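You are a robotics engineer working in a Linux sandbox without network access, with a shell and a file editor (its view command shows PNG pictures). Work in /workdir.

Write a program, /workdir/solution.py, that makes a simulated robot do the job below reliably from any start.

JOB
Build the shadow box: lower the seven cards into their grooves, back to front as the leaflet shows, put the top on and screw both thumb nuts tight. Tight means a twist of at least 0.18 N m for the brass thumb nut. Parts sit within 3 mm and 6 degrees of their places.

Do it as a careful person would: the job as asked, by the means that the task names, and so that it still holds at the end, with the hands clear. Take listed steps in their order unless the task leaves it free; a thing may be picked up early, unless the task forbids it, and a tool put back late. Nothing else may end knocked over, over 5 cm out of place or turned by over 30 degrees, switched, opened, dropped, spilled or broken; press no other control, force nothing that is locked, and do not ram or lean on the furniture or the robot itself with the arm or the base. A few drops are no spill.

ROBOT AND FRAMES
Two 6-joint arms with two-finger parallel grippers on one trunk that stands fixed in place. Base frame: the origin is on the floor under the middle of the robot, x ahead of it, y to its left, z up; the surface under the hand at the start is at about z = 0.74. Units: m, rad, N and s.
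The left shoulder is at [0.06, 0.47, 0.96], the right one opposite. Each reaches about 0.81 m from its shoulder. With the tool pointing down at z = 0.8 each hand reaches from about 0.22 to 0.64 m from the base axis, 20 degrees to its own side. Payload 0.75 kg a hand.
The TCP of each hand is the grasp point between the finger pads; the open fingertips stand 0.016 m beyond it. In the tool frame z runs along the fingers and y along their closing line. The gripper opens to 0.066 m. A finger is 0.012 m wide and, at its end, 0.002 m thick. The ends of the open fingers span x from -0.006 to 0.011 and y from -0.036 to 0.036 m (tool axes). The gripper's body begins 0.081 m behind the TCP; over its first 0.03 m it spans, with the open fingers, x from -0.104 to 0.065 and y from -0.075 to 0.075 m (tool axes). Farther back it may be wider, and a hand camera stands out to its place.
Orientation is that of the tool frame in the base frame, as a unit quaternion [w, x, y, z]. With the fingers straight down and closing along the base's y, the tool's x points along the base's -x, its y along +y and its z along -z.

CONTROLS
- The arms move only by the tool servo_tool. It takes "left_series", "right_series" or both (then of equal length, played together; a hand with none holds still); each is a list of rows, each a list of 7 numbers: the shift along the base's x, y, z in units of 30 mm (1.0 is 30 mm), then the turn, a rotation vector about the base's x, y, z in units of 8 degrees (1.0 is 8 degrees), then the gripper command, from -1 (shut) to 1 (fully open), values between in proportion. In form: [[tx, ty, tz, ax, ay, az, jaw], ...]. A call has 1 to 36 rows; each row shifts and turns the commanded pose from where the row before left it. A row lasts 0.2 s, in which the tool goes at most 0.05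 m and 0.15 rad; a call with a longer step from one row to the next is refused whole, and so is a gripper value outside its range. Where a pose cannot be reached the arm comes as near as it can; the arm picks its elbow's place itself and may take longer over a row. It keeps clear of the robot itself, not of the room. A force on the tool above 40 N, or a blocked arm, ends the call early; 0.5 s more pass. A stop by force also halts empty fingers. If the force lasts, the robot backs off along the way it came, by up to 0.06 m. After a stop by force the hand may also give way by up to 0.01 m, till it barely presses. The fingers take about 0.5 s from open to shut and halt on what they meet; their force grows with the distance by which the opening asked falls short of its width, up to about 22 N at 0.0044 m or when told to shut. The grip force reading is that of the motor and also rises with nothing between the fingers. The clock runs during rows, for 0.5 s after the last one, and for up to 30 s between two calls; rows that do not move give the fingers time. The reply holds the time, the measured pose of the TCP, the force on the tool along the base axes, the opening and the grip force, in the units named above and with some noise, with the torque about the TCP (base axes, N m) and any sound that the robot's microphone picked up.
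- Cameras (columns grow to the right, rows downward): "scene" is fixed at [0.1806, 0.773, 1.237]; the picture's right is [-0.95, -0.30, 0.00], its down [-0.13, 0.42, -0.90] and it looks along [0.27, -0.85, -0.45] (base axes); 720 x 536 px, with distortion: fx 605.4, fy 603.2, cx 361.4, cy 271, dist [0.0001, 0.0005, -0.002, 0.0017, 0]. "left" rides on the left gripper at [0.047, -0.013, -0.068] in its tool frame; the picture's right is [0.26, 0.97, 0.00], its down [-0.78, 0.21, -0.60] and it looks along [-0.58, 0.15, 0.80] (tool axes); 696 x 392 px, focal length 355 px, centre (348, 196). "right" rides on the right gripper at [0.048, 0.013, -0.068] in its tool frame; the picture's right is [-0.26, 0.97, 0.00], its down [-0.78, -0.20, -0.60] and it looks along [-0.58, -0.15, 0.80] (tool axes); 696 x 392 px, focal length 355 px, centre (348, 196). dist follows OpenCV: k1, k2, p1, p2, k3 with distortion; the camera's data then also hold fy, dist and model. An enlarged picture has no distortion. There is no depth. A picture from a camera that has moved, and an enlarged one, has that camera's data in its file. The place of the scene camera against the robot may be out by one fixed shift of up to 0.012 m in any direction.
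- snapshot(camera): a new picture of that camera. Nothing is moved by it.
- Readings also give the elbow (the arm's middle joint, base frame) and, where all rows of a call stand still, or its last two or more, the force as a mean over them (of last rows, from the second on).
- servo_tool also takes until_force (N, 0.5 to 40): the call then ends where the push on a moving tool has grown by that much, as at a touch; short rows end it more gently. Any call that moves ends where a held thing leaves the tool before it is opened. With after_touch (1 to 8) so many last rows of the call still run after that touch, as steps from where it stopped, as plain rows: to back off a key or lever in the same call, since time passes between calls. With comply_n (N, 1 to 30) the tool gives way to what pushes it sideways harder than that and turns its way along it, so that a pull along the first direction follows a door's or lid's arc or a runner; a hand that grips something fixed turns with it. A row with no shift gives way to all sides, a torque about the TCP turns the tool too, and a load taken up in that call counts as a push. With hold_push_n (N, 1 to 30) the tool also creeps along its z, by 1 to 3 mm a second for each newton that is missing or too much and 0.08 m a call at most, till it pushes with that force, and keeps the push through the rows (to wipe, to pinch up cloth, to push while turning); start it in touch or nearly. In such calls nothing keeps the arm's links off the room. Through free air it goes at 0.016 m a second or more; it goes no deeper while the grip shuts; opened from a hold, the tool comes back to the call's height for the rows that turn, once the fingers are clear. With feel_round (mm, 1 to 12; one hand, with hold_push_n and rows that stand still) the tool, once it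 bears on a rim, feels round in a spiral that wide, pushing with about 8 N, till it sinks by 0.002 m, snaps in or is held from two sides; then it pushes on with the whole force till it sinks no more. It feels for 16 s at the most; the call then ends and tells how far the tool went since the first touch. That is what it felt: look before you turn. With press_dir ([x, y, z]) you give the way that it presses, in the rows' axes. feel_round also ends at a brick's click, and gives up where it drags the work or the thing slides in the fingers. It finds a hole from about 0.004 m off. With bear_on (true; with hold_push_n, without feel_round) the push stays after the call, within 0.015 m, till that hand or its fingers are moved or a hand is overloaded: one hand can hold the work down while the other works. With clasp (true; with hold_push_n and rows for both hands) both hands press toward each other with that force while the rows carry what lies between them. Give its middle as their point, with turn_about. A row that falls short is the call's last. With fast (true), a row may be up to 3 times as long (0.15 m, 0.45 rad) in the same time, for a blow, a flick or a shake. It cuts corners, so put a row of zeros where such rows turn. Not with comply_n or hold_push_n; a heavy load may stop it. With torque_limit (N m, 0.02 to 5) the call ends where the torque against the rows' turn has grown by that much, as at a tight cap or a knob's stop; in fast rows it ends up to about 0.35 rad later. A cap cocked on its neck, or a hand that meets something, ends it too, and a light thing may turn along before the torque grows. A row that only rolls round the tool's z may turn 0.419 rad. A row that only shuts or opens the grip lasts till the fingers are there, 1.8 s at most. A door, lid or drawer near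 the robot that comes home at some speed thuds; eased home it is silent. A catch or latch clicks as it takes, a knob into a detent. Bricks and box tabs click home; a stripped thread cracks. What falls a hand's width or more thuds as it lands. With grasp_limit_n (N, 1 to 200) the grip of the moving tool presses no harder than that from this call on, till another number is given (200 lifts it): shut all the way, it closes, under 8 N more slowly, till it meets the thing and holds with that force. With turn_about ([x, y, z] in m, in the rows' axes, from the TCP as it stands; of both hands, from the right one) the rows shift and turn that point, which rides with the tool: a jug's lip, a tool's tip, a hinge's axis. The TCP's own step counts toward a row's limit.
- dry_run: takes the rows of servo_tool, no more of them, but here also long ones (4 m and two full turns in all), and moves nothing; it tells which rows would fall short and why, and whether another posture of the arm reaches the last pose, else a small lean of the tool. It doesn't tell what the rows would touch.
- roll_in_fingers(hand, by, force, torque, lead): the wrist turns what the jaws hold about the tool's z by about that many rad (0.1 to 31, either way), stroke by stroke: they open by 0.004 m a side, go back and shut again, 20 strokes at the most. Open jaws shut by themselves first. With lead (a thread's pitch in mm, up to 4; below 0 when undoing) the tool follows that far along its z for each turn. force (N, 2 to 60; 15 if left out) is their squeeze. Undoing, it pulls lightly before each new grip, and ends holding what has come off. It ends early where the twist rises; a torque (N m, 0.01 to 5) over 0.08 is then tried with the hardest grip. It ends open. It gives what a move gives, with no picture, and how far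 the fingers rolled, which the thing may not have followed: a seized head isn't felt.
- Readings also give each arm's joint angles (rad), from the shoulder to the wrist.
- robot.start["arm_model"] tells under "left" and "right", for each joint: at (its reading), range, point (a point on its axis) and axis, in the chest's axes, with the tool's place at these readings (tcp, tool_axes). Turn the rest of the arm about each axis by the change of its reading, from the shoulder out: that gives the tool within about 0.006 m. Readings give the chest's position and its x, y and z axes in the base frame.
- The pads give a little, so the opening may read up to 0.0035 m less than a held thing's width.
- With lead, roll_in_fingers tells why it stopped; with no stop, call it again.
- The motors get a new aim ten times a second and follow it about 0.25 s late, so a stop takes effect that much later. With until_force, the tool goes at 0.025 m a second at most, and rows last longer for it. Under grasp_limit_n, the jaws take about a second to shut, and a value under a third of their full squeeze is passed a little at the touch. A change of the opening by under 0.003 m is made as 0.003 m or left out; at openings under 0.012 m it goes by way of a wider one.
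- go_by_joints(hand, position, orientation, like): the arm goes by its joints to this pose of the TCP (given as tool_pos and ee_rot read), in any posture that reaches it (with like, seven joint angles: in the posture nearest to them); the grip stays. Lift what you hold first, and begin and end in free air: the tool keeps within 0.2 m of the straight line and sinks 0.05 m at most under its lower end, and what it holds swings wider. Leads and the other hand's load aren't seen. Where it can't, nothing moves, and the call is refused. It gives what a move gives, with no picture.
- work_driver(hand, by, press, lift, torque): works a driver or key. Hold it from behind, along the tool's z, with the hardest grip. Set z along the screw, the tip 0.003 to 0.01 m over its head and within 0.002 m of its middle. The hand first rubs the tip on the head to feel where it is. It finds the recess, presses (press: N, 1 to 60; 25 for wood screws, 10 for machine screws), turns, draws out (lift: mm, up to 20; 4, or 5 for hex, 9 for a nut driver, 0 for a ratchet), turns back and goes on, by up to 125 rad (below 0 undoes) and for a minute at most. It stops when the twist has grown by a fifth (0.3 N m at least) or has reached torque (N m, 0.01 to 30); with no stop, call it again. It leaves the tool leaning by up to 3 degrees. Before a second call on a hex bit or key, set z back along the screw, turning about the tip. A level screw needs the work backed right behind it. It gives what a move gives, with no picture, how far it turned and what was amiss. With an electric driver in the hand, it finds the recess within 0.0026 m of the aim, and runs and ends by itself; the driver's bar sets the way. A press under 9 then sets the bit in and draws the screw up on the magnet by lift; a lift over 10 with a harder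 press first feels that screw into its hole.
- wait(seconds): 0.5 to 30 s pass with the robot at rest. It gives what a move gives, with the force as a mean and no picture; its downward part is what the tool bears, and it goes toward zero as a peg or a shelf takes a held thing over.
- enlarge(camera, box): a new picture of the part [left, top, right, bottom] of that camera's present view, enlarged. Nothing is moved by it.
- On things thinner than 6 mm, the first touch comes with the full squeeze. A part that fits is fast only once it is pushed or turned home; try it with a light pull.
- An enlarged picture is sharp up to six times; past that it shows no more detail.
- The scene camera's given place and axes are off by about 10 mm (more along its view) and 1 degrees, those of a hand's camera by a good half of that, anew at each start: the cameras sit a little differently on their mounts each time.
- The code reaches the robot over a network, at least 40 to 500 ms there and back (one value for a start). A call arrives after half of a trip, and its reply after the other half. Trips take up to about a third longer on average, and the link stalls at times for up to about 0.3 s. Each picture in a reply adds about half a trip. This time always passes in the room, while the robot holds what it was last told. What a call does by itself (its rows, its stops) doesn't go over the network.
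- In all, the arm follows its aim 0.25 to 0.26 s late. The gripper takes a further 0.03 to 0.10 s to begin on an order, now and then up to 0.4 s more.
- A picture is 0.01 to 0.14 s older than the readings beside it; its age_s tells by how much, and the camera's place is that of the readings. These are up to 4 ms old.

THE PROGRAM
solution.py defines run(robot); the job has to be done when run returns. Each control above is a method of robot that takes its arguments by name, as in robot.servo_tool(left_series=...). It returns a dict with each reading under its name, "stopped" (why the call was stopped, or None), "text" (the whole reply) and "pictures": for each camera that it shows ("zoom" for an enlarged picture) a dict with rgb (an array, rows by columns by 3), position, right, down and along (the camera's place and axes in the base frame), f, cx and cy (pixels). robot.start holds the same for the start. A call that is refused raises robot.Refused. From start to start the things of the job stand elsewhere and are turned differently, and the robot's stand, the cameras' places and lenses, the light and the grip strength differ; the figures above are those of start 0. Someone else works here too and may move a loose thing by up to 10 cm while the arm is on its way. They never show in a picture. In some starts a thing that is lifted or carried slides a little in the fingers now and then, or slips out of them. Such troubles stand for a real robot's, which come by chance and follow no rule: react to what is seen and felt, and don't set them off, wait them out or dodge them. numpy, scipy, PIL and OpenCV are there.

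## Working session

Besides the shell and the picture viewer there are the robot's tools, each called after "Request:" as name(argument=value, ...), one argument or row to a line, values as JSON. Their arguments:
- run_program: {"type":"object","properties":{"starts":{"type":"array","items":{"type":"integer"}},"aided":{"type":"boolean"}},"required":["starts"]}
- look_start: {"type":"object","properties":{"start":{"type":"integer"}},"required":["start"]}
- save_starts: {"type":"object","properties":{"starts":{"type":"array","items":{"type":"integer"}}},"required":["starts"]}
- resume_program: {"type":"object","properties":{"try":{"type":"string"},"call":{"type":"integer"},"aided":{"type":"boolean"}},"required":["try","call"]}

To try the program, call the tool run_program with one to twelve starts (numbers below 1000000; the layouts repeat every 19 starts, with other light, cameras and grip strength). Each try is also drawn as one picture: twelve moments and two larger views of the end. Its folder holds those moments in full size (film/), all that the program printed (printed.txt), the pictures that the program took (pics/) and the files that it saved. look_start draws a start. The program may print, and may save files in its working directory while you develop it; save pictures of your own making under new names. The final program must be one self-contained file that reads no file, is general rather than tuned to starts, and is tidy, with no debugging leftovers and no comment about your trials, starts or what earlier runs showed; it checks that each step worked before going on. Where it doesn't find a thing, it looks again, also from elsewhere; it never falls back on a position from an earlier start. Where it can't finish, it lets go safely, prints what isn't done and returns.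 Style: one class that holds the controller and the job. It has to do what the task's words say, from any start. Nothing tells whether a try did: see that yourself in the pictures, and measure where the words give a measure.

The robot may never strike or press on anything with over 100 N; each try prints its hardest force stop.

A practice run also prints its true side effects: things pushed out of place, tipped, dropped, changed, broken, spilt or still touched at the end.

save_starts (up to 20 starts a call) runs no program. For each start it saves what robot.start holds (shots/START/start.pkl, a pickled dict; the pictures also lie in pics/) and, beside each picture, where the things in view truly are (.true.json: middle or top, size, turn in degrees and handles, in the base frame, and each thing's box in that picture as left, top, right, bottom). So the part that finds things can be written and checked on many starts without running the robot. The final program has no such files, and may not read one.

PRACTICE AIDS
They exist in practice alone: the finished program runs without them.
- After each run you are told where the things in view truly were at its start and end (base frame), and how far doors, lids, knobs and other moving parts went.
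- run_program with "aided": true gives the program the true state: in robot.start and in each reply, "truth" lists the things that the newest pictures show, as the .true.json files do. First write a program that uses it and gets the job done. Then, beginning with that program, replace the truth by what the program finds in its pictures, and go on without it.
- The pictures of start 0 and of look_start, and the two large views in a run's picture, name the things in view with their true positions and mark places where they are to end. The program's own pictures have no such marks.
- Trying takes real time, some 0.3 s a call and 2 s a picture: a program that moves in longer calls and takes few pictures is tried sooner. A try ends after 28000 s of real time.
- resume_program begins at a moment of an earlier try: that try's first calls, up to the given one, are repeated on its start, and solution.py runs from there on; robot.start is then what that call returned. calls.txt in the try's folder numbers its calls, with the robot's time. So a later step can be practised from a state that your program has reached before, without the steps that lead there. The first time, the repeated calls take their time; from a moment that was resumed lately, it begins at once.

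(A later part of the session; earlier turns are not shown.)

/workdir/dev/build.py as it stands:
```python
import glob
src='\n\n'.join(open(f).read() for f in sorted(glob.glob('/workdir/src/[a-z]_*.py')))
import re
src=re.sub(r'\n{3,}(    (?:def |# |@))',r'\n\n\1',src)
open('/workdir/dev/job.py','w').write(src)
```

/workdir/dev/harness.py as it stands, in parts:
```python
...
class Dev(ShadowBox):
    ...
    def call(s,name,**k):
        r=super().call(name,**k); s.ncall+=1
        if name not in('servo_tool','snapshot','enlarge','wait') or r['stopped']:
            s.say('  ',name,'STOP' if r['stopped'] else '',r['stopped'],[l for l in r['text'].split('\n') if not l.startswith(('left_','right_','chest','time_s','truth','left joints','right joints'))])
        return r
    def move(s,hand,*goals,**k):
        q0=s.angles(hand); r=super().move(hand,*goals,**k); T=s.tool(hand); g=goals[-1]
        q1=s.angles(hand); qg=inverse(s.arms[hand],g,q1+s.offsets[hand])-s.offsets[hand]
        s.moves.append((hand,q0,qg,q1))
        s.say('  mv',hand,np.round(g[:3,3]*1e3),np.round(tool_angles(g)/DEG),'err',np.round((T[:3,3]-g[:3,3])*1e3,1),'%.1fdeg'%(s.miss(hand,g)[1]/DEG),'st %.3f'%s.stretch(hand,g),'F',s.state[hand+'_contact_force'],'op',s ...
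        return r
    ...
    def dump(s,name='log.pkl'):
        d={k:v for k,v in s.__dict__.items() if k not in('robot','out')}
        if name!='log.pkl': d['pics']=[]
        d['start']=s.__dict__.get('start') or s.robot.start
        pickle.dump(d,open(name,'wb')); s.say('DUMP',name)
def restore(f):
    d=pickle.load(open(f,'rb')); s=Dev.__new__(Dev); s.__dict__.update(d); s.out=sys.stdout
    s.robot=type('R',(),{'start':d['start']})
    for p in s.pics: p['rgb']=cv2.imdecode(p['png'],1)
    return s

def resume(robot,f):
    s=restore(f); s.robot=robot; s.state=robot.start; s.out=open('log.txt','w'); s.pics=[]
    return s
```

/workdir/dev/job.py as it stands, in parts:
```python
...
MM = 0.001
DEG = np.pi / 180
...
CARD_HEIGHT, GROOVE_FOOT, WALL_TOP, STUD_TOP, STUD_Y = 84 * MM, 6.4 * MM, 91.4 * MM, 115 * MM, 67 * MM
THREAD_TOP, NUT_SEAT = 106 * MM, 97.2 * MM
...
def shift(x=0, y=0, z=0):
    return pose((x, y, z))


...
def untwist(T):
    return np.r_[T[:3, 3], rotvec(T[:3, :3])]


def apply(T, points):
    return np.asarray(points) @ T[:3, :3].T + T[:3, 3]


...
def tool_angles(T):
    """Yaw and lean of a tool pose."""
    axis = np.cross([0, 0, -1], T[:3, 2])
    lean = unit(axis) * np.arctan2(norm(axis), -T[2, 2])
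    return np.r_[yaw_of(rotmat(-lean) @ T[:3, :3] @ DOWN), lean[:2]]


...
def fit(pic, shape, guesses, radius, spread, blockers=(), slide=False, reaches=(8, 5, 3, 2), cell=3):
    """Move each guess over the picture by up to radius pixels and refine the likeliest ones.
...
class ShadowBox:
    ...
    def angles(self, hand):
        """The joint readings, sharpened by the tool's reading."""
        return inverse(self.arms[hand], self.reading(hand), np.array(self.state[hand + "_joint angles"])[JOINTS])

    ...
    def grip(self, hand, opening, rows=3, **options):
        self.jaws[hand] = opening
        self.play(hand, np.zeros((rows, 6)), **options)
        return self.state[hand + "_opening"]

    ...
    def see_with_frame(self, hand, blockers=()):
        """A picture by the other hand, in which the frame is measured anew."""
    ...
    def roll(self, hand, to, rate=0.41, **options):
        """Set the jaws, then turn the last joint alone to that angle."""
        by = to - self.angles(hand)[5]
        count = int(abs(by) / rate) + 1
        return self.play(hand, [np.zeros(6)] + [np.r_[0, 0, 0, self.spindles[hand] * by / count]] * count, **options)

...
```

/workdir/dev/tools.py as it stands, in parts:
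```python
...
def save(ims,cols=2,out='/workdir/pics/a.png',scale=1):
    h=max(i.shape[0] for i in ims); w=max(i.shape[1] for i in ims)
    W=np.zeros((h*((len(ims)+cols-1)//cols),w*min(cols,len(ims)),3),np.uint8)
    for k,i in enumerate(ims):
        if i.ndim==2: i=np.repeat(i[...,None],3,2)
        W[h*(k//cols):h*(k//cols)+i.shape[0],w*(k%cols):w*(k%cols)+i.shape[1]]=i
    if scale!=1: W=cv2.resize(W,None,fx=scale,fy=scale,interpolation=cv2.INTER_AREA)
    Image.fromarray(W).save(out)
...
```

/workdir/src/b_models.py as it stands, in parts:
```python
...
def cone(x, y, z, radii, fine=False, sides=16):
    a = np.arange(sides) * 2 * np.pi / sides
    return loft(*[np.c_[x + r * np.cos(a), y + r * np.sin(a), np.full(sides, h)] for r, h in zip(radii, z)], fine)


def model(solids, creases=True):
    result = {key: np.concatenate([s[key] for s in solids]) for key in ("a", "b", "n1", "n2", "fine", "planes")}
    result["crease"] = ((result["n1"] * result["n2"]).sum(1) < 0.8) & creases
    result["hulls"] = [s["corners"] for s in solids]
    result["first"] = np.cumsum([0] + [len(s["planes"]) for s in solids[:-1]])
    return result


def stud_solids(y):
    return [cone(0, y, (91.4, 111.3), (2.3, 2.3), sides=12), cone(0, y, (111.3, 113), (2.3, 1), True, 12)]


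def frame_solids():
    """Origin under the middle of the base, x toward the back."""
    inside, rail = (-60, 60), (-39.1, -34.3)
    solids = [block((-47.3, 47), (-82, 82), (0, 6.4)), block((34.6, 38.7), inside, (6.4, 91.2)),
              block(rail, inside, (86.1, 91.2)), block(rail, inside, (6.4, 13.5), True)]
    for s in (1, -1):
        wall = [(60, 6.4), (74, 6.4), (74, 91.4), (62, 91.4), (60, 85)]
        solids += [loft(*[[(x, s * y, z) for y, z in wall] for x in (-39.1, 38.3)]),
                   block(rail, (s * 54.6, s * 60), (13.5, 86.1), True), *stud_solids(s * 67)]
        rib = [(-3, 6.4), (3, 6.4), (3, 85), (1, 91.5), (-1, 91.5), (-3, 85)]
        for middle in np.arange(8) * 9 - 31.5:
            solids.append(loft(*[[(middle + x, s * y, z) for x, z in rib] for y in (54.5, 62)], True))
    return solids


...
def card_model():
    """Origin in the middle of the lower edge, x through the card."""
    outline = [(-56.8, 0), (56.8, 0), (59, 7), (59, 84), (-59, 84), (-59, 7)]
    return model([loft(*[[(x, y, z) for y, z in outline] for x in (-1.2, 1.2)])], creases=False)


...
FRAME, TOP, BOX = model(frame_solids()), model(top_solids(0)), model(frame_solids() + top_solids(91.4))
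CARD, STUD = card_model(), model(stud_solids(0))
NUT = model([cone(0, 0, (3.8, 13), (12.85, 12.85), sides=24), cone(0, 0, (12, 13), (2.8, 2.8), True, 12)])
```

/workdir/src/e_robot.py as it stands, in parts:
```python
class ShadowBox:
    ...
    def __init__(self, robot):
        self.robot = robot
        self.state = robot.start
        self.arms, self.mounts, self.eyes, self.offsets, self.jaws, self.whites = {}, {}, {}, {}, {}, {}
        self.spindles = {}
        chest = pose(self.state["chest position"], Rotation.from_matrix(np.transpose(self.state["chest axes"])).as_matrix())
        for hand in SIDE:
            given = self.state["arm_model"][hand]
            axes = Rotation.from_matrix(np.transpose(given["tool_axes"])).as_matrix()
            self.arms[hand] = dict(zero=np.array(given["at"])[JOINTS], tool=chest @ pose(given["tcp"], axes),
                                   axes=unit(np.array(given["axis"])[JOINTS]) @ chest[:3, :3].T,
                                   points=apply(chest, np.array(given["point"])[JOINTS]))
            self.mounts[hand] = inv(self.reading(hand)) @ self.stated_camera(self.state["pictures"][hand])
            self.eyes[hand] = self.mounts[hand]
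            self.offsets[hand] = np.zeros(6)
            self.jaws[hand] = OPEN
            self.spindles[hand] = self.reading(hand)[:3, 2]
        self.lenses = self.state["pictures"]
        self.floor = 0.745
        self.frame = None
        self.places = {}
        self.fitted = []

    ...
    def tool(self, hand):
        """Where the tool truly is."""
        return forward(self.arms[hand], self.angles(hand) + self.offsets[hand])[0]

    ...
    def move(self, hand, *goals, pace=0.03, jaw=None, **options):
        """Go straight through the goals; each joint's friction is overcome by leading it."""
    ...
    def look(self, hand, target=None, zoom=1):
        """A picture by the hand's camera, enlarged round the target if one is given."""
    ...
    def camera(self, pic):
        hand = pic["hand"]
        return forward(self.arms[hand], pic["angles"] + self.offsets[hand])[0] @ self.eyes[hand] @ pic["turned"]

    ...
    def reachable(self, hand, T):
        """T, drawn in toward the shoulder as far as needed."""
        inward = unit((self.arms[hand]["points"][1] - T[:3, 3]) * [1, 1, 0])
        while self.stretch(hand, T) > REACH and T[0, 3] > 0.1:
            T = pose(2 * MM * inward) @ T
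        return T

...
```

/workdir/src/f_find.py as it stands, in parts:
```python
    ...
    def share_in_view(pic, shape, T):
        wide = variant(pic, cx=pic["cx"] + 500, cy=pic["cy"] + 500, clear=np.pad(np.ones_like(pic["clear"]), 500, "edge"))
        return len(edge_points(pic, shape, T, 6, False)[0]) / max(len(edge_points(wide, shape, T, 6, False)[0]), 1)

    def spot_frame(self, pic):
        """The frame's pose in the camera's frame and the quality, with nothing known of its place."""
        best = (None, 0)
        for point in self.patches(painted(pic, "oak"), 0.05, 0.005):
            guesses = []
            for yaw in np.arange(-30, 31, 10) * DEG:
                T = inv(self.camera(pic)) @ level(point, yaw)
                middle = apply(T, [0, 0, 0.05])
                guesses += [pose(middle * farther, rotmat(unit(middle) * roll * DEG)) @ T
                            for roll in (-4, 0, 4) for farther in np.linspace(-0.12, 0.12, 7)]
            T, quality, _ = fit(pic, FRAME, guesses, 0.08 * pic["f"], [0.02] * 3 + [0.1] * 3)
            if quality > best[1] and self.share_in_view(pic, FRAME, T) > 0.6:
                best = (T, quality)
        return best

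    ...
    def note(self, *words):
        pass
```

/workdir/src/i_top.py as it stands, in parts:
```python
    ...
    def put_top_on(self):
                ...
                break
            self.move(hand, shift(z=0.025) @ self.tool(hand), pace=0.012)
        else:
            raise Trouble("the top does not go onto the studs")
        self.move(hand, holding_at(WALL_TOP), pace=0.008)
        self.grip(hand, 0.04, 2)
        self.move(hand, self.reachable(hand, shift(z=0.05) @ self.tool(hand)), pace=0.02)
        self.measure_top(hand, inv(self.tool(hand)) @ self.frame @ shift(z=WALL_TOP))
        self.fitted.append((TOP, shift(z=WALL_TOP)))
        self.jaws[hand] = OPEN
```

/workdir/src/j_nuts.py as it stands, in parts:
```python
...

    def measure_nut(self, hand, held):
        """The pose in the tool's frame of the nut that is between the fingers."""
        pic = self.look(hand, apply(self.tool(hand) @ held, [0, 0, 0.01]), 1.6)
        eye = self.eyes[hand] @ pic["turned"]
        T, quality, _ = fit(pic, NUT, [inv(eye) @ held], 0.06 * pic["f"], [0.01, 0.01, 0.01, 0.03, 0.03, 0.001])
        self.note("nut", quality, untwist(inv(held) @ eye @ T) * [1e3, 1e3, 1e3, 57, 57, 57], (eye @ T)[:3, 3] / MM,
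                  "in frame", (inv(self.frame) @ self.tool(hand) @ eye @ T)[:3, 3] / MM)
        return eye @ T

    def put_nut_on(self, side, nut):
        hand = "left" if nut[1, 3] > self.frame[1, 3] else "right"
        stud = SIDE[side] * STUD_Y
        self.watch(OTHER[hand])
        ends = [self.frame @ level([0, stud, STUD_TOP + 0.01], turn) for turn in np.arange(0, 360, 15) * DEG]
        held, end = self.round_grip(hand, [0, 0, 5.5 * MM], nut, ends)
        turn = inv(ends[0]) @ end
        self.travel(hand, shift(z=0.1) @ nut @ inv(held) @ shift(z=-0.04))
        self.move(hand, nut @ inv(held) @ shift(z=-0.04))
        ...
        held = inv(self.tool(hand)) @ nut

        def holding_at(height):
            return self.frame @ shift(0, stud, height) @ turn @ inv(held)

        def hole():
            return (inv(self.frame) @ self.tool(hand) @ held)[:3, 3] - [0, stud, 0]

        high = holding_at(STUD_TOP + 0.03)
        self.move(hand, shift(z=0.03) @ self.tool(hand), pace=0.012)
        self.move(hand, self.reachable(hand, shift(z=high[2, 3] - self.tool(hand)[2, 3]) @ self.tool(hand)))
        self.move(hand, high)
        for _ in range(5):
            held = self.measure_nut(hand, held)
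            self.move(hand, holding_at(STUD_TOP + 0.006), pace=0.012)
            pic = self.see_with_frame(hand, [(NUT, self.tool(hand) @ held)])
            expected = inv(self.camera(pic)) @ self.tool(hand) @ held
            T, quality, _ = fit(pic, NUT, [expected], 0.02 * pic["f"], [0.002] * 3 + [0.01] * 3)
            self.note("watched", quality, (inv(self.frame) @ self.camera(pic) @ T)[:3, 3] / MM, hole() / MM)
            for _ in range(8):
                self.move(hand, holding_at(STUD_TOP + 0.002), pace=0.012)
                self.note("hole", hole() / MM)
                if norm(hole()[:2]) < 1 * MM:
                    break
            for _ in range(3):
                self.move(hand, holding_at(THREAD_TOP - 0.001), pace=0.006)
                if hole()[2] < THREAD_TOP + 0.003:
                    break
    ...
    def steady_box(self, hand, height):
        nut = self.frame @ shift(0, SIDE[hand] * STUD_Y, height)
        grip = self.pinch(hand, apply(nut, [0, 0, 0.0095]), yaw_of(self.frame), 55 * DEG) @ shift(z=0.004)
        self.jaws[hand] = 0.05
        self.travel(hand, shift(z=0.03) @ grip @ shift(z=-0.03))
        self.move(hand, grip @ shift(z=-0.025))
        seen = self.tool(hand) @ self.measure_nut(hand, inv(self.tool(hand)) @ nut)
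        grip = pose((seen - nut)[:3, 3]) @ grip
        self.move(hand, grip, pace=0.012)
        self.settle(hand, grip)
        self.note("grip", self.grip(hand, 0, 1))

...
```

View /workdir/pics/a.png

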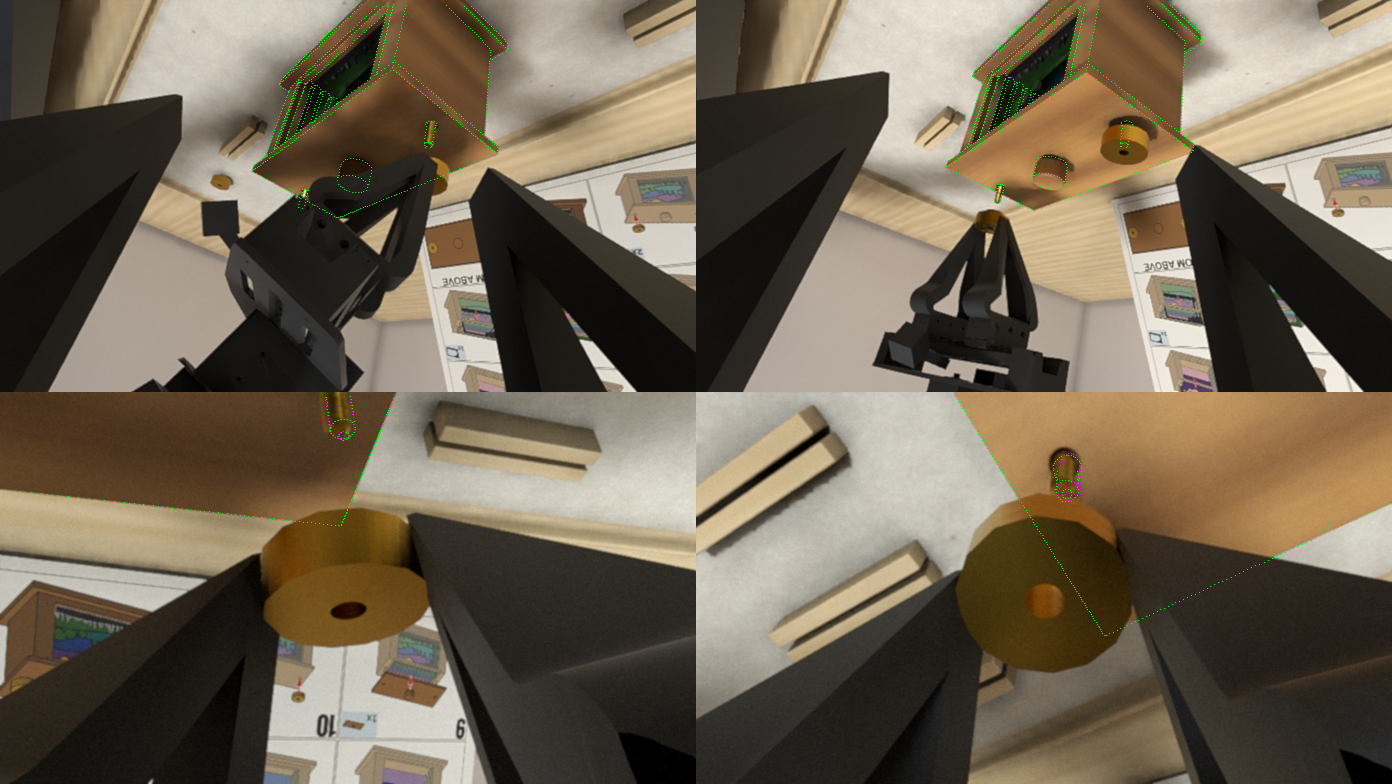

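```bash
cd /workdir && python3 - <<'E'
p='src/b_models.py'; s=open(p).read()
s=s.replace('''def stud_solids(y):
    return [cone(0, y, (91.4, 111.3), (2.3, 2.3), sides=12), cone(0, y, (111.3, 113), (2.3, 1), True, 12)]


''','')
s=s.replace('''(13.5, 86.1), True), *stud_solids(s * 67)]''','''(13.5, 86.1), True),
                   cone(0, s * 67, (91.4, 111.3), (2.3, 2.3), sides=12),
                   cone(0, s * 67, (111.3, 113), (2.3, 1), True, 12)]''')
s=s.replace("CARD, STUD = card_model(), model(stud_solids(0))","CARD = card_model()")
open(p,'w').write(s)
p='src/f_find.py'; s=open(p).read()
s=s.replace("fit(pic, FRAME, guesses","fit(pic, self.shape, guesses").replace("self.share_in_view(pic, FRAME, T)","self.share_in_view(pic, self.shape, T)")
open(p,'w').write(s)
p='src/e_robot.py'; s=open(p).read()
s=s.replace("        self.frame = None\n","        self.frame, self.shape = None, FRAME\n")
open(p,'w').write(s)
p='src/i_top.py'; s=open(p).read()
s=s.replace("        self.fitted.append((TOP, shift(z=WALL_TOP)))\n","        self.shape = BOX\n")
open(p,'w').write(s)
p='src/j_nuts.py'; s=open(p).read()
a=s.index("    def measure_nut("); b=s.index("    def put_nut_on")
s=s[:a]+'''    def measure_nut(self, pic, held):
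        """The pose in the tool's frame of the nut that is between the fingers."""
        eye = self.eyes[pic["hand"]]
        T, quality, _ = fit(pic, NUT, [inv(eye) @ held], 0.1 * pic["f"], [0.01, 0.01, 0.01, 0.03, 0.03, 0.001], slide=True)
        self.note("nut", quality, untwist(inv(held) @ eye @ T) * [1e3, 1e3, 1e3, 57, 57, 57], (eye @ T)[:3, 3] / MM,
                  "in frame", (inv(self.frame) @ self.camera(pic) @ T)[:3, 3] / MM)
        return eye @ T

    def measure_box(self, pic, nut):
        """Measure the box anew in a picture from close above it."""
        back = inv(self.camera(pic))
        T, quality, _ = fit(pic, BOX, [back @ self.frame], 0.08 * pic["f"], [0.005] * 3 + [0.01] * 3, [(NUT, back @ nut)], slide=True)
        self.note("box", quality, untwist(inv(self.frame) @ inv(back) @ T) * [1e3, 1e3, 1e3, 57, 57, 57])
        if quality > 0.4:
            self.frame = inv(back) @ T

'''+s[b:]
a=s.index("        high = holding_at(STUD_TOP + 0.03)"); b=s.index("            for _ in range(8):")
s=s[:a]+'''        high = holding_at(STUD_TOP + 0.03)
        self.move(hand, shift(z=0.03) @ self.tool(hand), pace=0.012)
        self.move(hand, self.reachable(hand, shift(z=high[2, 3] - self.tool(hand)[2, 3]) @ self.tool(hand)))
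        self.move(hand, high)
        for _ in range(5):
            self.move(hand, holding_at(STUD_TOP + 0.015), pace=0.012)
            self.see_with_frame(hand, [(NUT, self.tool(hand) @ held)])
            pic = self.look(hand)
            held = self.measure_nut(pic, held)
            self.measure_box(pic, self.tool(hand) @ held)
'''+s[b:]
s=s.replace('''            held = self.measure_nut(hand, held)
            if hole()[2] < THREAD_TOP + 0.004:
                break
            self.move(hand, shift(z=0.015) @ self.tool(hand), pace=0.012)
''','''            held = self.measure_nut(self.look(hand), held)
            if hole()[2] < THREAD_TOP + 0.004:
                break
            self.move(hand, shift(z=0.012) @ self.tool(hand), pace=0.012)
''')
s=s.replace("self.measure_nut(hand, inv(self.tool(hand)) @ nut)","self.measure_nut(self.look(hand), inv(self.tool(hand)) @ nut)")
open(p,'w').write(s)
E
python3 dev/build.py
sed -i 's/^    s.spindles=.*/&; s.shape=BOX; s.fitted=[f for f in s.fitted if len(f[0]["hulls"])==1]/' solution.py; cat solution.py | head -8
```

```text
import sys; sys.path.insert(0,'/workdir/dev')
from harness import *
def run(robot):
    s=resume(robot,'/workdir/runs/022_start25/s2.pkl')
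    s.spindles={h:s.reading(h)[:3,2] for h in SIDE}; s.shape=BOX; s.fitted=[f for f in s.fitted if len(f[0]["hulls"])==1]
    try:
        s.tag='nut'
        s.put_nut_on('left',level([.455,-.30,s.floor],0))
```

Request:
resume_program(
  try="022_start25",
  call=191,
  aided=true,
)

```text
start 25: the program ran to its end; ended at 432 s after 82 calls; force stops 0; side effects: scene nut0 is still touched; picture: runs/027_start25/film.png
truly, at the start (base frame, m): black tree card middle [0.36, -0.18, 0.787], turned -90.0 degrees; green meadow card middle [0.355, 0.195, 0.787], turned -90.0 degrees; teal pine wood card middle [0.48, -0.18, 0.787], turned -90.0 degrees; blue hill card middle [0.415, 0.195, 0.787], turned -90.0 degrees; purple mountain card middle [0.42, -0.18, 0.787], turned -90.0 degrees; pink cloud card middle [0.295, 0.195, 0.787], turned -90.0 degrees; yellow sun card middle [0.475, 0.195, 0.787], turned -90.0 degrees; oak top with a knob middle [0.431, 0.401, 0.767], turned 107.0 degrees; brass thumb nut middle [0.455, -0.3, 0.751], turned 90.0 degrees; brass thumb nut middle [0.385, -0.3, 0.751], turned 90.0 degrees; grooved oak frame middle [0.399, 0.01, 0.802], turned -90.0 degrees; shadow box project tray middle [0.38, 0.01, 0.75], turned -90.0 degrees
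truly, at the end (base frame, m): black tree card middle [0.364, 0.013, 0.797], turned -90.0 degrees; green meadow card middle [0.373, 0.014, 0.797], turned -90.0 degrees; teal pine wood card middle [0.383, 0.013, 0.797], turned -90.0 degrees; oak top with a knob middle [0.391, 0.014, 0.851], turned 90.0 degrees; brass thumb nut middle [0.391, 0.08, 0.857], turned 141.0 degrees; brass thumb nut middle [0.391, -0.054, 0.857], turned 98.0 degrees; grooved oak frame middle [0.391, 0.013, 0.802], turned -90.0 degrees; shadow box project tray middle [0.38, 0.01, 0.75], turned -90.0 degrees; shadow box leaflet middle [0.708, 0.051, 0.873], turned -95.0 degrees
```

```bash
cd /workdir && cut -c1-170 runs/027_start25/log.txt | sed -n '12,200p'; python3 - <<'E'
import sys; sys.path.insert(0,'dev')
from tools import *
s=restore('runs/027_start25/log.pkl')
save([p['rgb'] for p in s.pics[-6:]]+[np.array(Image.open(sorted(glob.glob('runs/027_start25/film/*'))[-1]).convert('RGB').resize((696,392)))],cols=3,scale=.7)
print([(p['call'],p['hand']) for p in s.pics]); print(sorted(glob.glob('runs/027_start25/film/*')))
E
```

```text
203 342.4   mv right [383.  78. 898.] [ 30.  15. -26.] err [ 2.3 -0.   0.1] 0.2deg st 0.563 F [-0.2, 1.5, -1.2] op 0.0231
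204 342.4 frame 0.602 [ 0.37  0.7   0.06  0.25 -0.15 -0.05]
205 342.4 nut 0.872 [ 2.1   1.3   0.26  0.86 -0.62 -0.  ] [ 4.14  0.78 21.42] in frame [  2.91  69.29 130.05]
205 342.4 box 0.712 [-2.01  1.97  0.01  0.13 -0.08 -0.04]
206 344.4   mv right [380.  78. 885.] [ 30.  14. -26.] err [ 1.4 -1.5  1.9] 0.2deg st 0.561 F [-5.5, -11.7, -2.7] op 0.0231
206 344.4 hole [  1.42  -1.47 118.93]
207 345.6   mv right [380.  78. 885.] [ 30.  14. -26.] err [ 1.3  0.1 -0.5] 0.5deg st 0.561 F [-4.2, -11.8, -2.6] op 0.0231
207 345.6 hole [  1.23  -0.03 116.48]
208 346.8   mv right [380.  78. 885.] [ 30.  14. -26.] err [ 0.5 -0.1 -3.2] 0.2deg st 0.561 F [4.6, 8.7, -0.8] op 0.0231
208 346.8 hole [  0.48  -0.15 113.83]
209 348.3   mv right [381.  78. 873.] [ 30.  14. -26.] err [0.6 1.4 5.7] 0.7deg st 0.559 F [1.1, 2.8, 0.8] op 0.0231
210 349.6   mv right [381.  78. 873.] [ 30.  14. -26.] err [0.3 1.1 5.6] 0.6deg st 0.559 F [3.8, 7.1, 4.5] op 0.0231
211 350.8   mv right [381.  78. 873.] [ 30.  14. -26.] err [0.3 1.1 5.6] 0.7deg st 0.559 F [-1.8, -8.0, 3.3] op 0.0231
212 350.8 nut 0.838 [-0.17  0.02  0.11 -0.12  0.07 -0.  ] [ 4.24  0.75 21.23] in frame [  0.37  68.22 110.83]
213 352.6   mv right [381.  79. 891.] [ 30.  15. -27.] err [-2.8 -1.5 -9.1] 1.2deg st 0.561 F [0.3, 1.1, 0.6] op 0.0231
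214 354.0   mv right [381.  78. 898.] [ 30.  14. -26.] err [-0.2 -1.7 -9.2] 1.0deg st 0.563 F [4.6, 11.2, -1.2] op 0.0231
215 354.0 frame 0.59 [ 1.55 -1.63  0.13 -0.18  0.1  -0.28]
216 354.0 nut 0.86 [-0.07  0.06  0.05  0.08  0.06 -0.  ] [ 4.28  0.79 21.15] in frame [ -2.56  66.14 120.87]
216 354.0 box 0.551 [ 0.45  2.24 -1.55  0.06  0.25 -0.08]
217 356.0   mv right [384.  79. 884.] [ 30.  14. -26.] err [-1.   0.7  7.7] 0.6deg st 0.564 F [-6.2, -13.4, -2.0] op 0.0231
217 356.0 hole [ -0.93   0.93 124.77]
218 357.2   mv right [384.  79. 884.] [ 30.  14. -26.] err [ 1.1  0.5 -3.9] 0.3deg st 0.564 F [-1.2, -4.1, -2.3] op 0.0231
218 357.2 hole [  1.07   0.43 113.07]
219 358.4   mv right [384.  79. 884.] [ 30.  14. -26.] err [ 0.6 -1.2 -0.5] 0.4deg st 0.564 F [5.5, 11.0, 0.0] op 0.0231
219 358.4 hole [  0.79  -1.23 116.58]
220 359.7   mv right [384.  79. 884.] [ 30.  14. -26.] err [-0.1 -1.2  1.1] 0.6deg st 0.564 F [-4.8, -10.6, -3.4] op 0.0231
220 359.7 hole [ -0.32  -1.24 117.99]
221 360.9   mv right [384.  79. 884.] [ 30.  14. -26.] err [-0.7  1.1 -0.1] 0.2deg st 0.564 F [-4.1, -8.8, -2.2] op 0.0231
221 360.9 hole [ -0.62   1.1  116.95]
222 362.1   mv right [384.  79. 884.] [ 30.  14. -26.] err [-0.9  0.9  1. ] 0.3deg st 0.564 F [3.5, 8.8, 1.3] op 0.0231
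222 362.1 hole [ -0.84   0.86 118.04]
223 363.3   mv right [384.  79. 884.] [ 30.  14. -26.] err [-0.3  0.4 -3.4] 0.3deg st 0.564 F [3.1, 7.8, -0.8] op 0.0231
223 363.3 hole [ -0.37   0.46 113.57]
224 364.7   mv right [384.  79. 872.] [ 30.  14. -26.] err [-0.2  1.5  8.3] 0.8deg st 0.562 F [-3.5, -9.1, 0.0] op 0.0231
225 366.2   mv right [384.  79. 872.] [ 30.  14. -26.] err [0.  1.5 7.4] 0.8deg st 0.562 F [-2.9, -3.7, 4.3] op 0.0231
226 367.6   mv right [384.  79. 872.] [ 30.  14. -26.] err [0.4 1.7 7.4] 0.5deg st 0.562 F [-5.7, -8.6, 6.5] op 0.0231
227 367.6 nut 0.824 [ 0.08 -0.14 -0.08 -0.17  0.42  0.  ] [ 4.22  0.68 21.28] in frame [  0.58  68.85 112.38]
228 369.3   mv right [384.  81. 891.] [ 30.  15. -27.] err [  0.7  -3.3 -11.4] 1.1deg st 0.565 F [2.7, 6.7, 2.4] op 0.0231
229 370.7   mv right [384.  79. 897.] [ 30.  14. -26.] err [  0.3  -1.9 -12. ] 1.0deg st 0.564 F [-1.2, -2.4, -2.0] op 0.0231
230 370.7 frame 0.59 [-0.52 -1.84  1.56  0.09 -0.29  0.05]
231 370.7 nut 0.839 [-0.17  0.18  0.12  0.04  0.05 -0.  ] [ 4.35  0.8  21.07] in frame [  1.04  66.78 116.38]
231 370.7 box 0.618 [ 0.47  2.38 -1.95  0.12  0.28 -0.03]
232 372.6   mv right [384.  79. 884.] [ 30.  15. -27.] err [-0.1 -0.8 -3.1] 0.4deg st 0.561 F [7.7, 13.8, -0.4] op 0.0231
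232 372.6 hole [ -0.17  -0.9  113.92]
233 374.1   mv right [384.  79. 872.] [ 30.  15. -27.] err [-1.7 -1.   3. ] 0.2deg st 0.559 F [-4.4, -10.1, -2.9] op 0.0231
234 374.1 nut 0.852 [ 0.03  0.11 -0.02  0.26 -0.06 -0.  ] [ 4.35  0.92 21.09] in frame [ -1.7   66.05 108.02]
236 377.0   mv right [382.  79. 925.] [ 30.  15. -27.] err [0.7 2.1 0.8] 0.1deg st 0.568 F [-5.9, -11.6, -3.9] op 0.0403
237 378.2   mv left [295. 163. 953.] [-65. -26.  -7.] err [ 1.2  2.4 -0.4] 0.3deg st 0.349 F [1.3, 0.6, -0.8] op 0.0653
238 382.1   mv right [ 389. -301.  910.] [-15.   0.   0.] err [ 1.9  1.5 12.9] 1.0deg st 0.399 F [5.6, 2.6, 1.1] op 0.066
239 383.9   mv right [ 389. -301.  810.] [-15.   0.   0.] err [-3.2 -1.9  2. ] 0.4deg st 0.373 F [-2.1, -0.2, -0.5] op 0.066
240 383.9 nuts [(array([ 384.22, -298.08,  745.87]), np.float64(0.6237527406279333))]
241 385.8   mv right [ 388. -299.  782.] [-15.   0.   0.] err [-2.5 -0.6 -1.8] 0.5deg st 0.371 F [-3.6, -2.5, -1.1] op 0.0419
242 387.2   mv right [ 388. -299.  767.] [-15.   0.   0.] err [ 1.2 -0.9  0.1] 0.3deg st 0.370 F [2.1, 0.6, -0.3] op 0.0419
243 388.7 grip 0.024
244 390.4   mv right [ 389. -300.  797.] [-15.   0.  -0.] err [ 0.6  0.2 -2. ] 0.2deg st 0.371 F [0.6, -0.5, -3.2] op 0.0238
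245 392.2   mv right [ 390. -300.  912.] [-15.   0.  -0.] err [0.5 1.2 0. ] 0.4deg st 0.400 F [1.9, -0.6, -2.4] op 0.0238
246 395.0   mv right [393. -53. 912.] [-16.   1.  -0.] err [-0.4 -2.4 -5.6] 0.6deg st 0.553 F [-8.6, -10.5, -3.2] op 0.0238
247 396.2   mv right [393. -53. 897.] [-16.   1.  -0.] err [-0.2 -0.1 -3.2] 0.2deg st 0.549 F [-1.8, -3.5, -3.0] op 0.0238
248 396.2 frame 0.662 [-0.45 -2.75  2.3  -0.15 -0.33  0.11]
249 396.2 nut 0.799 [ 0.21  0.64  0.29  0.49 -0.26  0.  ] [ 5.38  0.96 21.26] in frame [  1.07 -64.1  124.61]
249 396.2 box 0.844 [ 0.4   1.31 -0.2   0.02  0.01 -0.19]
250 398.2   mv right [392. -55. 886.] [-16.  -0.  -0.] err [ 0.3 -0.5  3.7] 0.1deg st 0.546 F [-3.7, -5.3, -3.9] op 0.0238
250 398.2 hole [  0.32  -0.51 120.74]
251 399.8   mv right [392. -55. 874.] [-16.  -0.  -0.] err [1.2 0.4 1.2] 0.2deg st 0.543 F [0.5, 0.5, -1.0] op 0.0231
252 399.8 nut 0.739 [-0.25  0.02  0.04  0.2   1.64  0.  ] [ 5.62  0.91 21.22] in frame [  1.01 -66.56 106.18]
254 402.7   mv right [394. -54. 926.] [-16.   0.  -1.] err [ 0.8  3.  -3.9] 0.4deg st 0.557 F [9.5, 12.1, 2.5] op 0.0403
254 402.7 DUMP s4.pkl
255 409.2   mv left [389. 118. 915.] [ 89. -55.   1.] err [-4.3 -0.3 -7. ] 3.0deg st 0.387 F [0.0, 0.0, -1.5] op 0.0505
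256 410.4   mv left [389. 114. 882.] [ 89. -55.   1.] err [ 1.2 -0.8  5.5] 0.7deg st 0.384 F [0.3, -0.1, 0.4] op 0.0505
257 410.4 nut 0.852 [ 0.87 -1.44 -1.98 -0.73  0.28  0.  ] [-10.13   0.59  47.2 ] in frame [  0.87  65.56 104.02]
258 412.3   mv left [390.  92. 865.] [ 89. -55.   1.] err [-0.5  1.4 -4.3] 0.5deg st 0.395 F [1.5, 0.4, -0.9] op 0.0505
259 413.6   mv left [390.  92. 865.] [ 89. -55.   1.] err [ 0.2  0.3 -2. ] 0.3deg st 0.395 F [0.2, -1.1, -0.9] op 0.0505
260 414.8   mv left [390.  92. 865.] [ 89. -55.   1.] err [ 1.3 -1.  -0.6] 0.5deg st 0.395 F [4.0, -2.7, -1.6] op 0.0505
261 416.1   mv left [390.  92. 865.] [ 89. -55.   1.] err [-0.8 -0.1 -1.3] 0.4deg st 0.395 F [5.4, -2.2, -3.7] op 0.0505
262 417.3   mv left [390.  92. 865.] [ 89. -55.   1.] err [ 0.5 -0.4  1.7] 0.3deg st 0.395 F [0.7, -1.8, -0.5] op 0.0505
263 418.3 grip 0.025
264 421.5   mv right [388. -52. 904.] [-85.   0.   0.] err [0.5 1.2 9.9] 1.8deg st 0.550 F [3.6, 5.0, 3.4] op 0.036
265 423.7 wobble [ 7.46 10.15 -0.03]
266 423.7 nut 0.792 [ 0.03 -1.07 -3.23 -0.96 -0.04 -0.  ] [-0.29 -0.43 62.6 ] in frame [  0.03 -68.07 102.77]
267 425.8   mv right [388. -53. 866.] [55.  0.  0.] err [ 0.9 -0.6 -3.8] 0.7deg st 0.541 F [6.3, 8.7, 7.2] op 0.036
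268 427.0   mv right [388. -53. 866.] [55.  0.  0.] err [-0.1 -0.5 -3.7] 0.2deg st 0.541 F [8.6, 10.9, 2.1] op 0.0363
269 428.2   mv right [388. -53. 866.] [55.  0.  0.] err [-1.2  0.7 -1.4] 0.3deg st 0.541 F [3.5, 4.8, -0.5] op 0.036
270 429.4   mv right [388. -53. 866.] [55.  0.  0.] err [ 0.2 -1.1 -0.7] 0.3deg st 0.541 F [4.5, 5.2, -1.0] op 0.036
271 430.6   mv right [388. -53. 866.] [55.  0.  0.] err [ 0.5 -1.4  0.3] 0.3deg st 0.541 F [-0.2, -1.3, -1.3] op 0.036
272 431.9   mv right [388. -53. 866.] [55.  0.  0.] err [-1.1 -0.3  0.5] 0.1deg st 0.541 F [-3.8, -5.6, -2.5] op 0.036
273 431.9 nut 0.768 [-0.36  0.05  0.55  0.31  0.14 -0.  ] [-0.72 -0.47 15.57] in frame [ -0.33 -68.02 103.33]
273 431.9 DUMP s5.pkl
273 431.9 DUMP log.pkl
[(195, 'right'), (204, 'left'), (205, 'right'), (212, 'right'), (215, 'left'), (216, 'right'), (227, 'right'), (230, 'left'), (231, 'right'), (234, 'right'), (240, 'right'), (248, 'left'), (249, 'right'), (252, 'right'), (257, 'left'), (266, 'right'), (273, 'right')]
['runs/027_start25/film/00_317s.png', 'runs/027_start25/film/01_335s.png', 'runs/027_start25/film/02_335s.png', 'runs/027_start25/film/03_354s.png', 'runs/027_start25/film/04_354s.png', 'runs/027_start25/film/05_373s.png', 'runs/027_start25/film/06_373s.png', 'runs/027_start25/film/07_395s.png', 'runs/027_start25/film/08_395s.png', 'runs/027_start25/film/09_416s.png', 'runs/027_start25/film/10_416s.png', 'runs/027_start25/film/11_432s.png']
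```

View /workdir/pics/a.png

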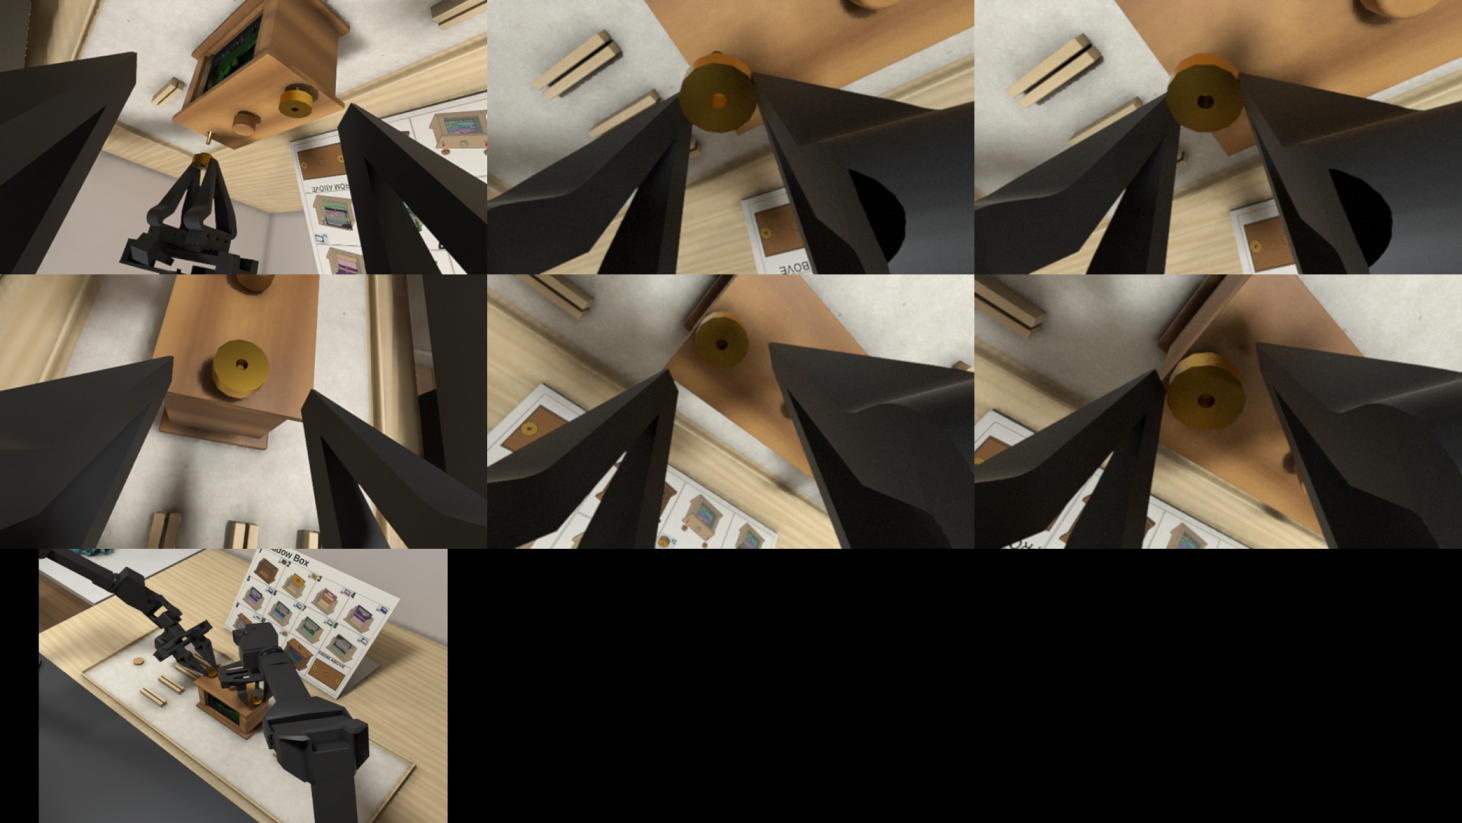

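```bash
cd /workdir && cat > solution.py <<'E'
import sys; sys.path.insert(0,'/workdir/dev')
from harness import *
def run(robot):
    s=resume(robot,'/workdir/runs/027_start25/s5.pkl')
    try:
        s.tag='screw'; hand='right'
        nut=s.frame@shift(0,-STUD_Y,.104)
        def rep(t):
            T=s.tool(hand); s.note(t,apply(inv(s.frame),apply(T,[0,0,.016]))/MM,tool_angles(T)/DEG,s.angles(hand)*1e3,s.state[hand+'_opening'],s.state[hand+'_wrist_torque'],s.state[hand+'_finger_force'],'L',s.tool('left')[:3,3]/MM,s.state['left_opening'])
        def tr():
            nonlocal nut
            nut=s.tool(hand)@s.measure_nut(s.look(hand),inv(s.tool(hand))@nut); s.note([(t['centre'],t['yaw'],t['foot_top_z']) for t in s.state['truth'] if 'nut' in t['name'] or 'frame' in t['name']])
        for k in range(16):
            s.jaws[hand]=.036; s.roll(hand,-2.85); rep('back')
            if k%3==0: tr()
            s.jaws[hand]=0; stop=s.roll(hand,2.85,torque_limit=.12); rep('turned')
            if stop: break
        s.note(s.state['text'])
        s.call('wait',seconds=.5); rep('wait')
        s.grip(hand,.036,1); rep('open'); tr()
        s.dump('s6.pkl')
    finally: s.dump()
E
```

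```text
(no output)
```

Request:
resume_program(
  try="027_start25",
  call=273,
  aided=true,
)

```text
start 25: the program ran to its end; ended at 488 s after 20 calls; force stops 0; side effects: scene nut0 is still touched; picture: runs/028_start25/film.png
truly, at the start (base frame, m): black tree card middle [0.36, -0.18, 0.787], turned -90.0 degrees; green meadow card middle [0.355, 0.195, 0.787], turned -90.0 degrees; teal pine wood card middle [0.48, -0.18, 0.787], turned -90.0 degrees; blue hill card middle [0.415, 0.195, 0.787], turned -90.0 degrees; purple mountain card middle [0.42, -0.18, 0.787], turned -90.0 degrees; pink cloud card middle [0.295, 0.195, 0.787], turned -90.0 degrees; yellow sun card middle [0.475, 0.195, 0.787], turned -90.0 degrees; oak top with a knob middle [0.431, 0.401, 0.767], turned 107.0 degrees; brass thumb nut middle [0.455, -0.3, 0.751], turned 90.0 degrees; brass thumb nut middle [0.385, -0.3, 0.751], turned 90.0 degrees; grooved oak frame middle [0.399, 0.01, 0.802], turned -90.0 degrees; shadow box project tray middle [0.38, 0.01, 0.75], turned -90.0 degrees
truly, at the end (base frame, m): black tree card middle [0.355, 0.019, 0.797], turned -100.0 degrees; green meadow card middle [0.364, 0.018, 0.797], turned -100.0 degrees; teal pine wood card middle [0.373, 0.016, 0.797], turned -100.0 degrees; oak top with a knob middle [0.383, 0.014, 0.851], turned 80.0 degrees; brass thumb nut middle [0.393, 0.081, 0.859], turned 146.0 degrees; brass thumb nut middle [0.371, -0.051, 0.853], turned -66.0 degrees; grooved oak frame middle [0.382, 0.015, 0.802], turned -100.0 degrees; shadow box project tray middle [0.38, 0.01, 0.75], turned -90.0 degrees; shadow box leaflet middle [0.708, 0.051, 0.873], turned -95.0 degrees
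```

```bash
cd /workdir; cut -c1-260 runs/028_start25/log.txt | grep -v '^truth'
```

```text
274 434.4 back [ -0.39 -67.65 103.41] [-142.37   -0.03   -0.02] [  889.16   716.56  1130.19    27.48  1297.67 -2836.46] 0.036 [0.1, -0.01, -0.01] 0.1 L [389.77  92.42 867.35] 0.025
275 434.4 nut 0.763 [ 1.91 -1.47 -0.94 -0.8  -0.27  0.  ] [ 1.3   2.07 16.34] in frame [  1.91 -68.47 103.06]
275 434.4 [([0.391, -0.054, 0.857], 98.0, [0.851, 0.864]), ([0.391, 0.013, 0.802], -90.0, [0.745, 0.86])]
276 439.3 turned [ -0.08 -67.96 103.81] [-106.47   -0.1     0.  ] [ 888.41  716.92 1128.14   27.7  1300.54 2819.19] 0.023 [-0.18, 0.05, 0.02] 30.3 L [389.88  92.65 867.43] 0.025
277 443.1 back [ -0.43 -67.74 104.1 ] [-143.43    0.05    0.11] [  887.98   715.69  1129.41    30.39  1299.63 -2819.97] 0.036 [0.12, -0.14, 0.0] 0.1 L [389.79  92.74 867.34] 0.025
278 446.9 turned [ -1.39 -66.46 104.22] [-106.56   -0.02   -0.09] [ 892.3   716.33 1127.83   27.14 1299.4  2824.88] 0.023 [0.04, -0.15, 0.01] 30.6 L [390.39  92.96 867.51] 0.025
279 450.8 back [ -0.94 -66.95 104.1 ] [-142.96    0.05    0.12] [  889.66   716.99  1127.04    30.37  1300.78 -2826.49] 0.036 [0.15, -0.23, 0.0] 0.0 L [390.28  93.15 867.32] 0.025
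280 454.6 turned [ -1.84 -65.93 104.7 ] [-106.56    0.16    0.04] [ 892.04  715.44 1127.81   31.12 1299.2  2823.56] 0.023 [-0.27, 0.09, 0.04] 29.7 L [390.67  92.97 867.8 ] 0.025
281 458.4 back [ -0.35 -67.11 105.29] [-143.33    0.16    0.15] [  887.93   715.58  1125.49    32.06  1302.55 -2822.28] 0.036 [-0.11, 0.16, -0.01] 0.0 L [390.48  92.98 868.19] 0.025
282 458.4 nut 0.716 [-3.88  0.52 -1.95  0.02 -0.   -0.  ] [-1.79 -0.27 20.21] in frame [ -1.96 -67.98 101.09]
282 458.4 [([0.387, -0.053, 0.855], -132.0, [0.849, 0.862]), ([0.389, 0.014, 0.802], -92.0, [0.745, 0.86])]
283 462.6 turned [ -1.53 -65.39 104.9 ] [-106.81    0.23   -0.05] [ 892.4   715.93 1126.2    30.53 1298.32 2828.51] 0.023 [0.04, -0.06, 0.03] 30.5 L [390.27  92.59 868.49] 0.025
284 466.4 back [ -0.01 -66.82 105.5 ] [-142.97    0.08    0.01] [  888.9    716.69  1122.72    29.16  1303.76 -2826.83] 0.036 [0.13, 0.0, 0.0] 0.0 L [390.37  92.59 868.58] 0.025
285 470.7 turned [ -2.67 -64.39 105.39] [-106.31    0.32    0.02] [ 894.48  715.4  1125.48   32.5  1299.08 2821.23] 0.023 [-0.15, 0.08, 0.04] 30.4 L [389.85  91.82 868.48] 0.025
286 474.5 back [ -0.41 -65.88 106.5 ] [-142.97    0.22   -0.07] [  890.36   715.18  1122.03    29.69  1303.13 -2825.48] 0.036 [0.06, 0.02, -0.03] 0.1 L [389.85  91.82 868.58] 0.025
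287 479.5 turned [ -2.1  -64.16 105.71] [-106.47    0.37   -0.24] [ 895.14  714.32 1126.38   29.33 1295.93 2825.48] 0.023 [-0.18, -0.06, 0.05] 30.2 L [389.63  91.38 868.8 ] 0.025
288 483.3 back [ -0.3  -66.58 105.5 ] [-143.32    0.23   -0.07] [  889.39   714.3   1127.1     29.71  1298.88 -2820.26] 0.036 [-0.13, 0.23, -0.03] 0.2 L [389.74  91.37 868.9 ] 0.025
289 483.3 nut 0.744 [-1.21 -2.12 -2.19 -0.06  0.04 -0.  ] [-4.42  1.12 22.57] in frame [ -3.16 -70.14  98.93]
289 483.3 [([0.386, -0.055, 0.853], -2.0, [0.847, 0.86]), ([0.388, 0.012, 0.802], -92.0, [0.745, 0.86])]
290 486.0    servo_tool STOP stopped in row 6 (right hand): the held thing left the tool; the commanded pose is now the measured one ['stopped in row 6 (right hand): the held thing left the tool; the commanded pose is now the measured one']
290 486.0 turned [  3.21 -68.92 105.82] [125.14   0.14  -0.3 ] [  883.25   714.12  1126.31    24.88  1299.59 -1227.45] 0.0 [-0.02, -0.13, 0.0] 23.3 L [392.    93.97 868.87] 0.024
290 486.0 time_s: 486.0
left_tool_pos: [0.4036, 0.0998, 0.8719]
left_ee_rot: [0.329, 0.656, -0.592, 0.332]
left_contact_force: [0.2, -0.6, 0.5]
left_wrist_torque: [0.16, -0.12, 0.17]
left_opening: 0.0244
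left_finger_force: 30.2
left_joint angles: [0.552, 0.459, 0.0, 1.927, 1.511, 0.749, 1.019]
left_elbow: [0.219, 0.3721, 1.202]
right_tool_pos: [0.3932, -0.0565, 0.8682]
right_ee_rot: [-0.003, 0.868, -0.496, -0.012]
right_contact_force: [-1.4, -1.4, -0.2]
right_wrist_torque: [-0.02, -0.13, 0.0]
right_opening: 0.0
right_finger_force: 23.3
right_joint angles: [0.883, 0.714, 0.0, 1.126, 0.026, 1.3, -1.229]
right_elbow: [0.2131, -0.283, 1.1481]
right joints allow a turn about the tool's z of: [4.189, -1.745]
chest position: [-0.0, -0.0, 0.9601]
chest axes: [[1.0, 0.0, 0.0], [0.0, 1.0, 0.0], [0.0, 0.0, 1.0]]
stopped in row 6 (right hand): the held thing left the tool; the commanded pose is now the measured one
291 487.1 wait [  3.17 -68.82 105.8 ] [125.29   0.19  -0.2 ] [  882.63   714.73  1125.24    26.91  1300.46 -1231.33] 0.0 [0.03, -0.12, -0.04] 24.0 L [392.    93.93 868.89] 0.024
292 488.1 open [  4.04 -69.02 105.92] [125.29   0.08  -0.4 ] [  882.71   715.46  1123.49    22.82  1300.77 -1230.14] 0.036 [0.17, -0.1, 0.01] 0.0 L [392.    93.93 868.89] 0.024
293 488.1 nut 0.122 [ 9.67  1.44  1.68 -0.27 -0.21 -0.  ] [ 1.15 -2.19 21.31] in frame [  6.5  -68.67 100.62]
293 488.1 [([0.371, -0.051, 0.853], -66.0, [0.846, 0.859]), ([0.382, 0.015, 0.802], -100.0, [0.745, 0.86])]
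293 488.1 DUMP s6.pkl
293 488.1 DUMP log.pkl
```

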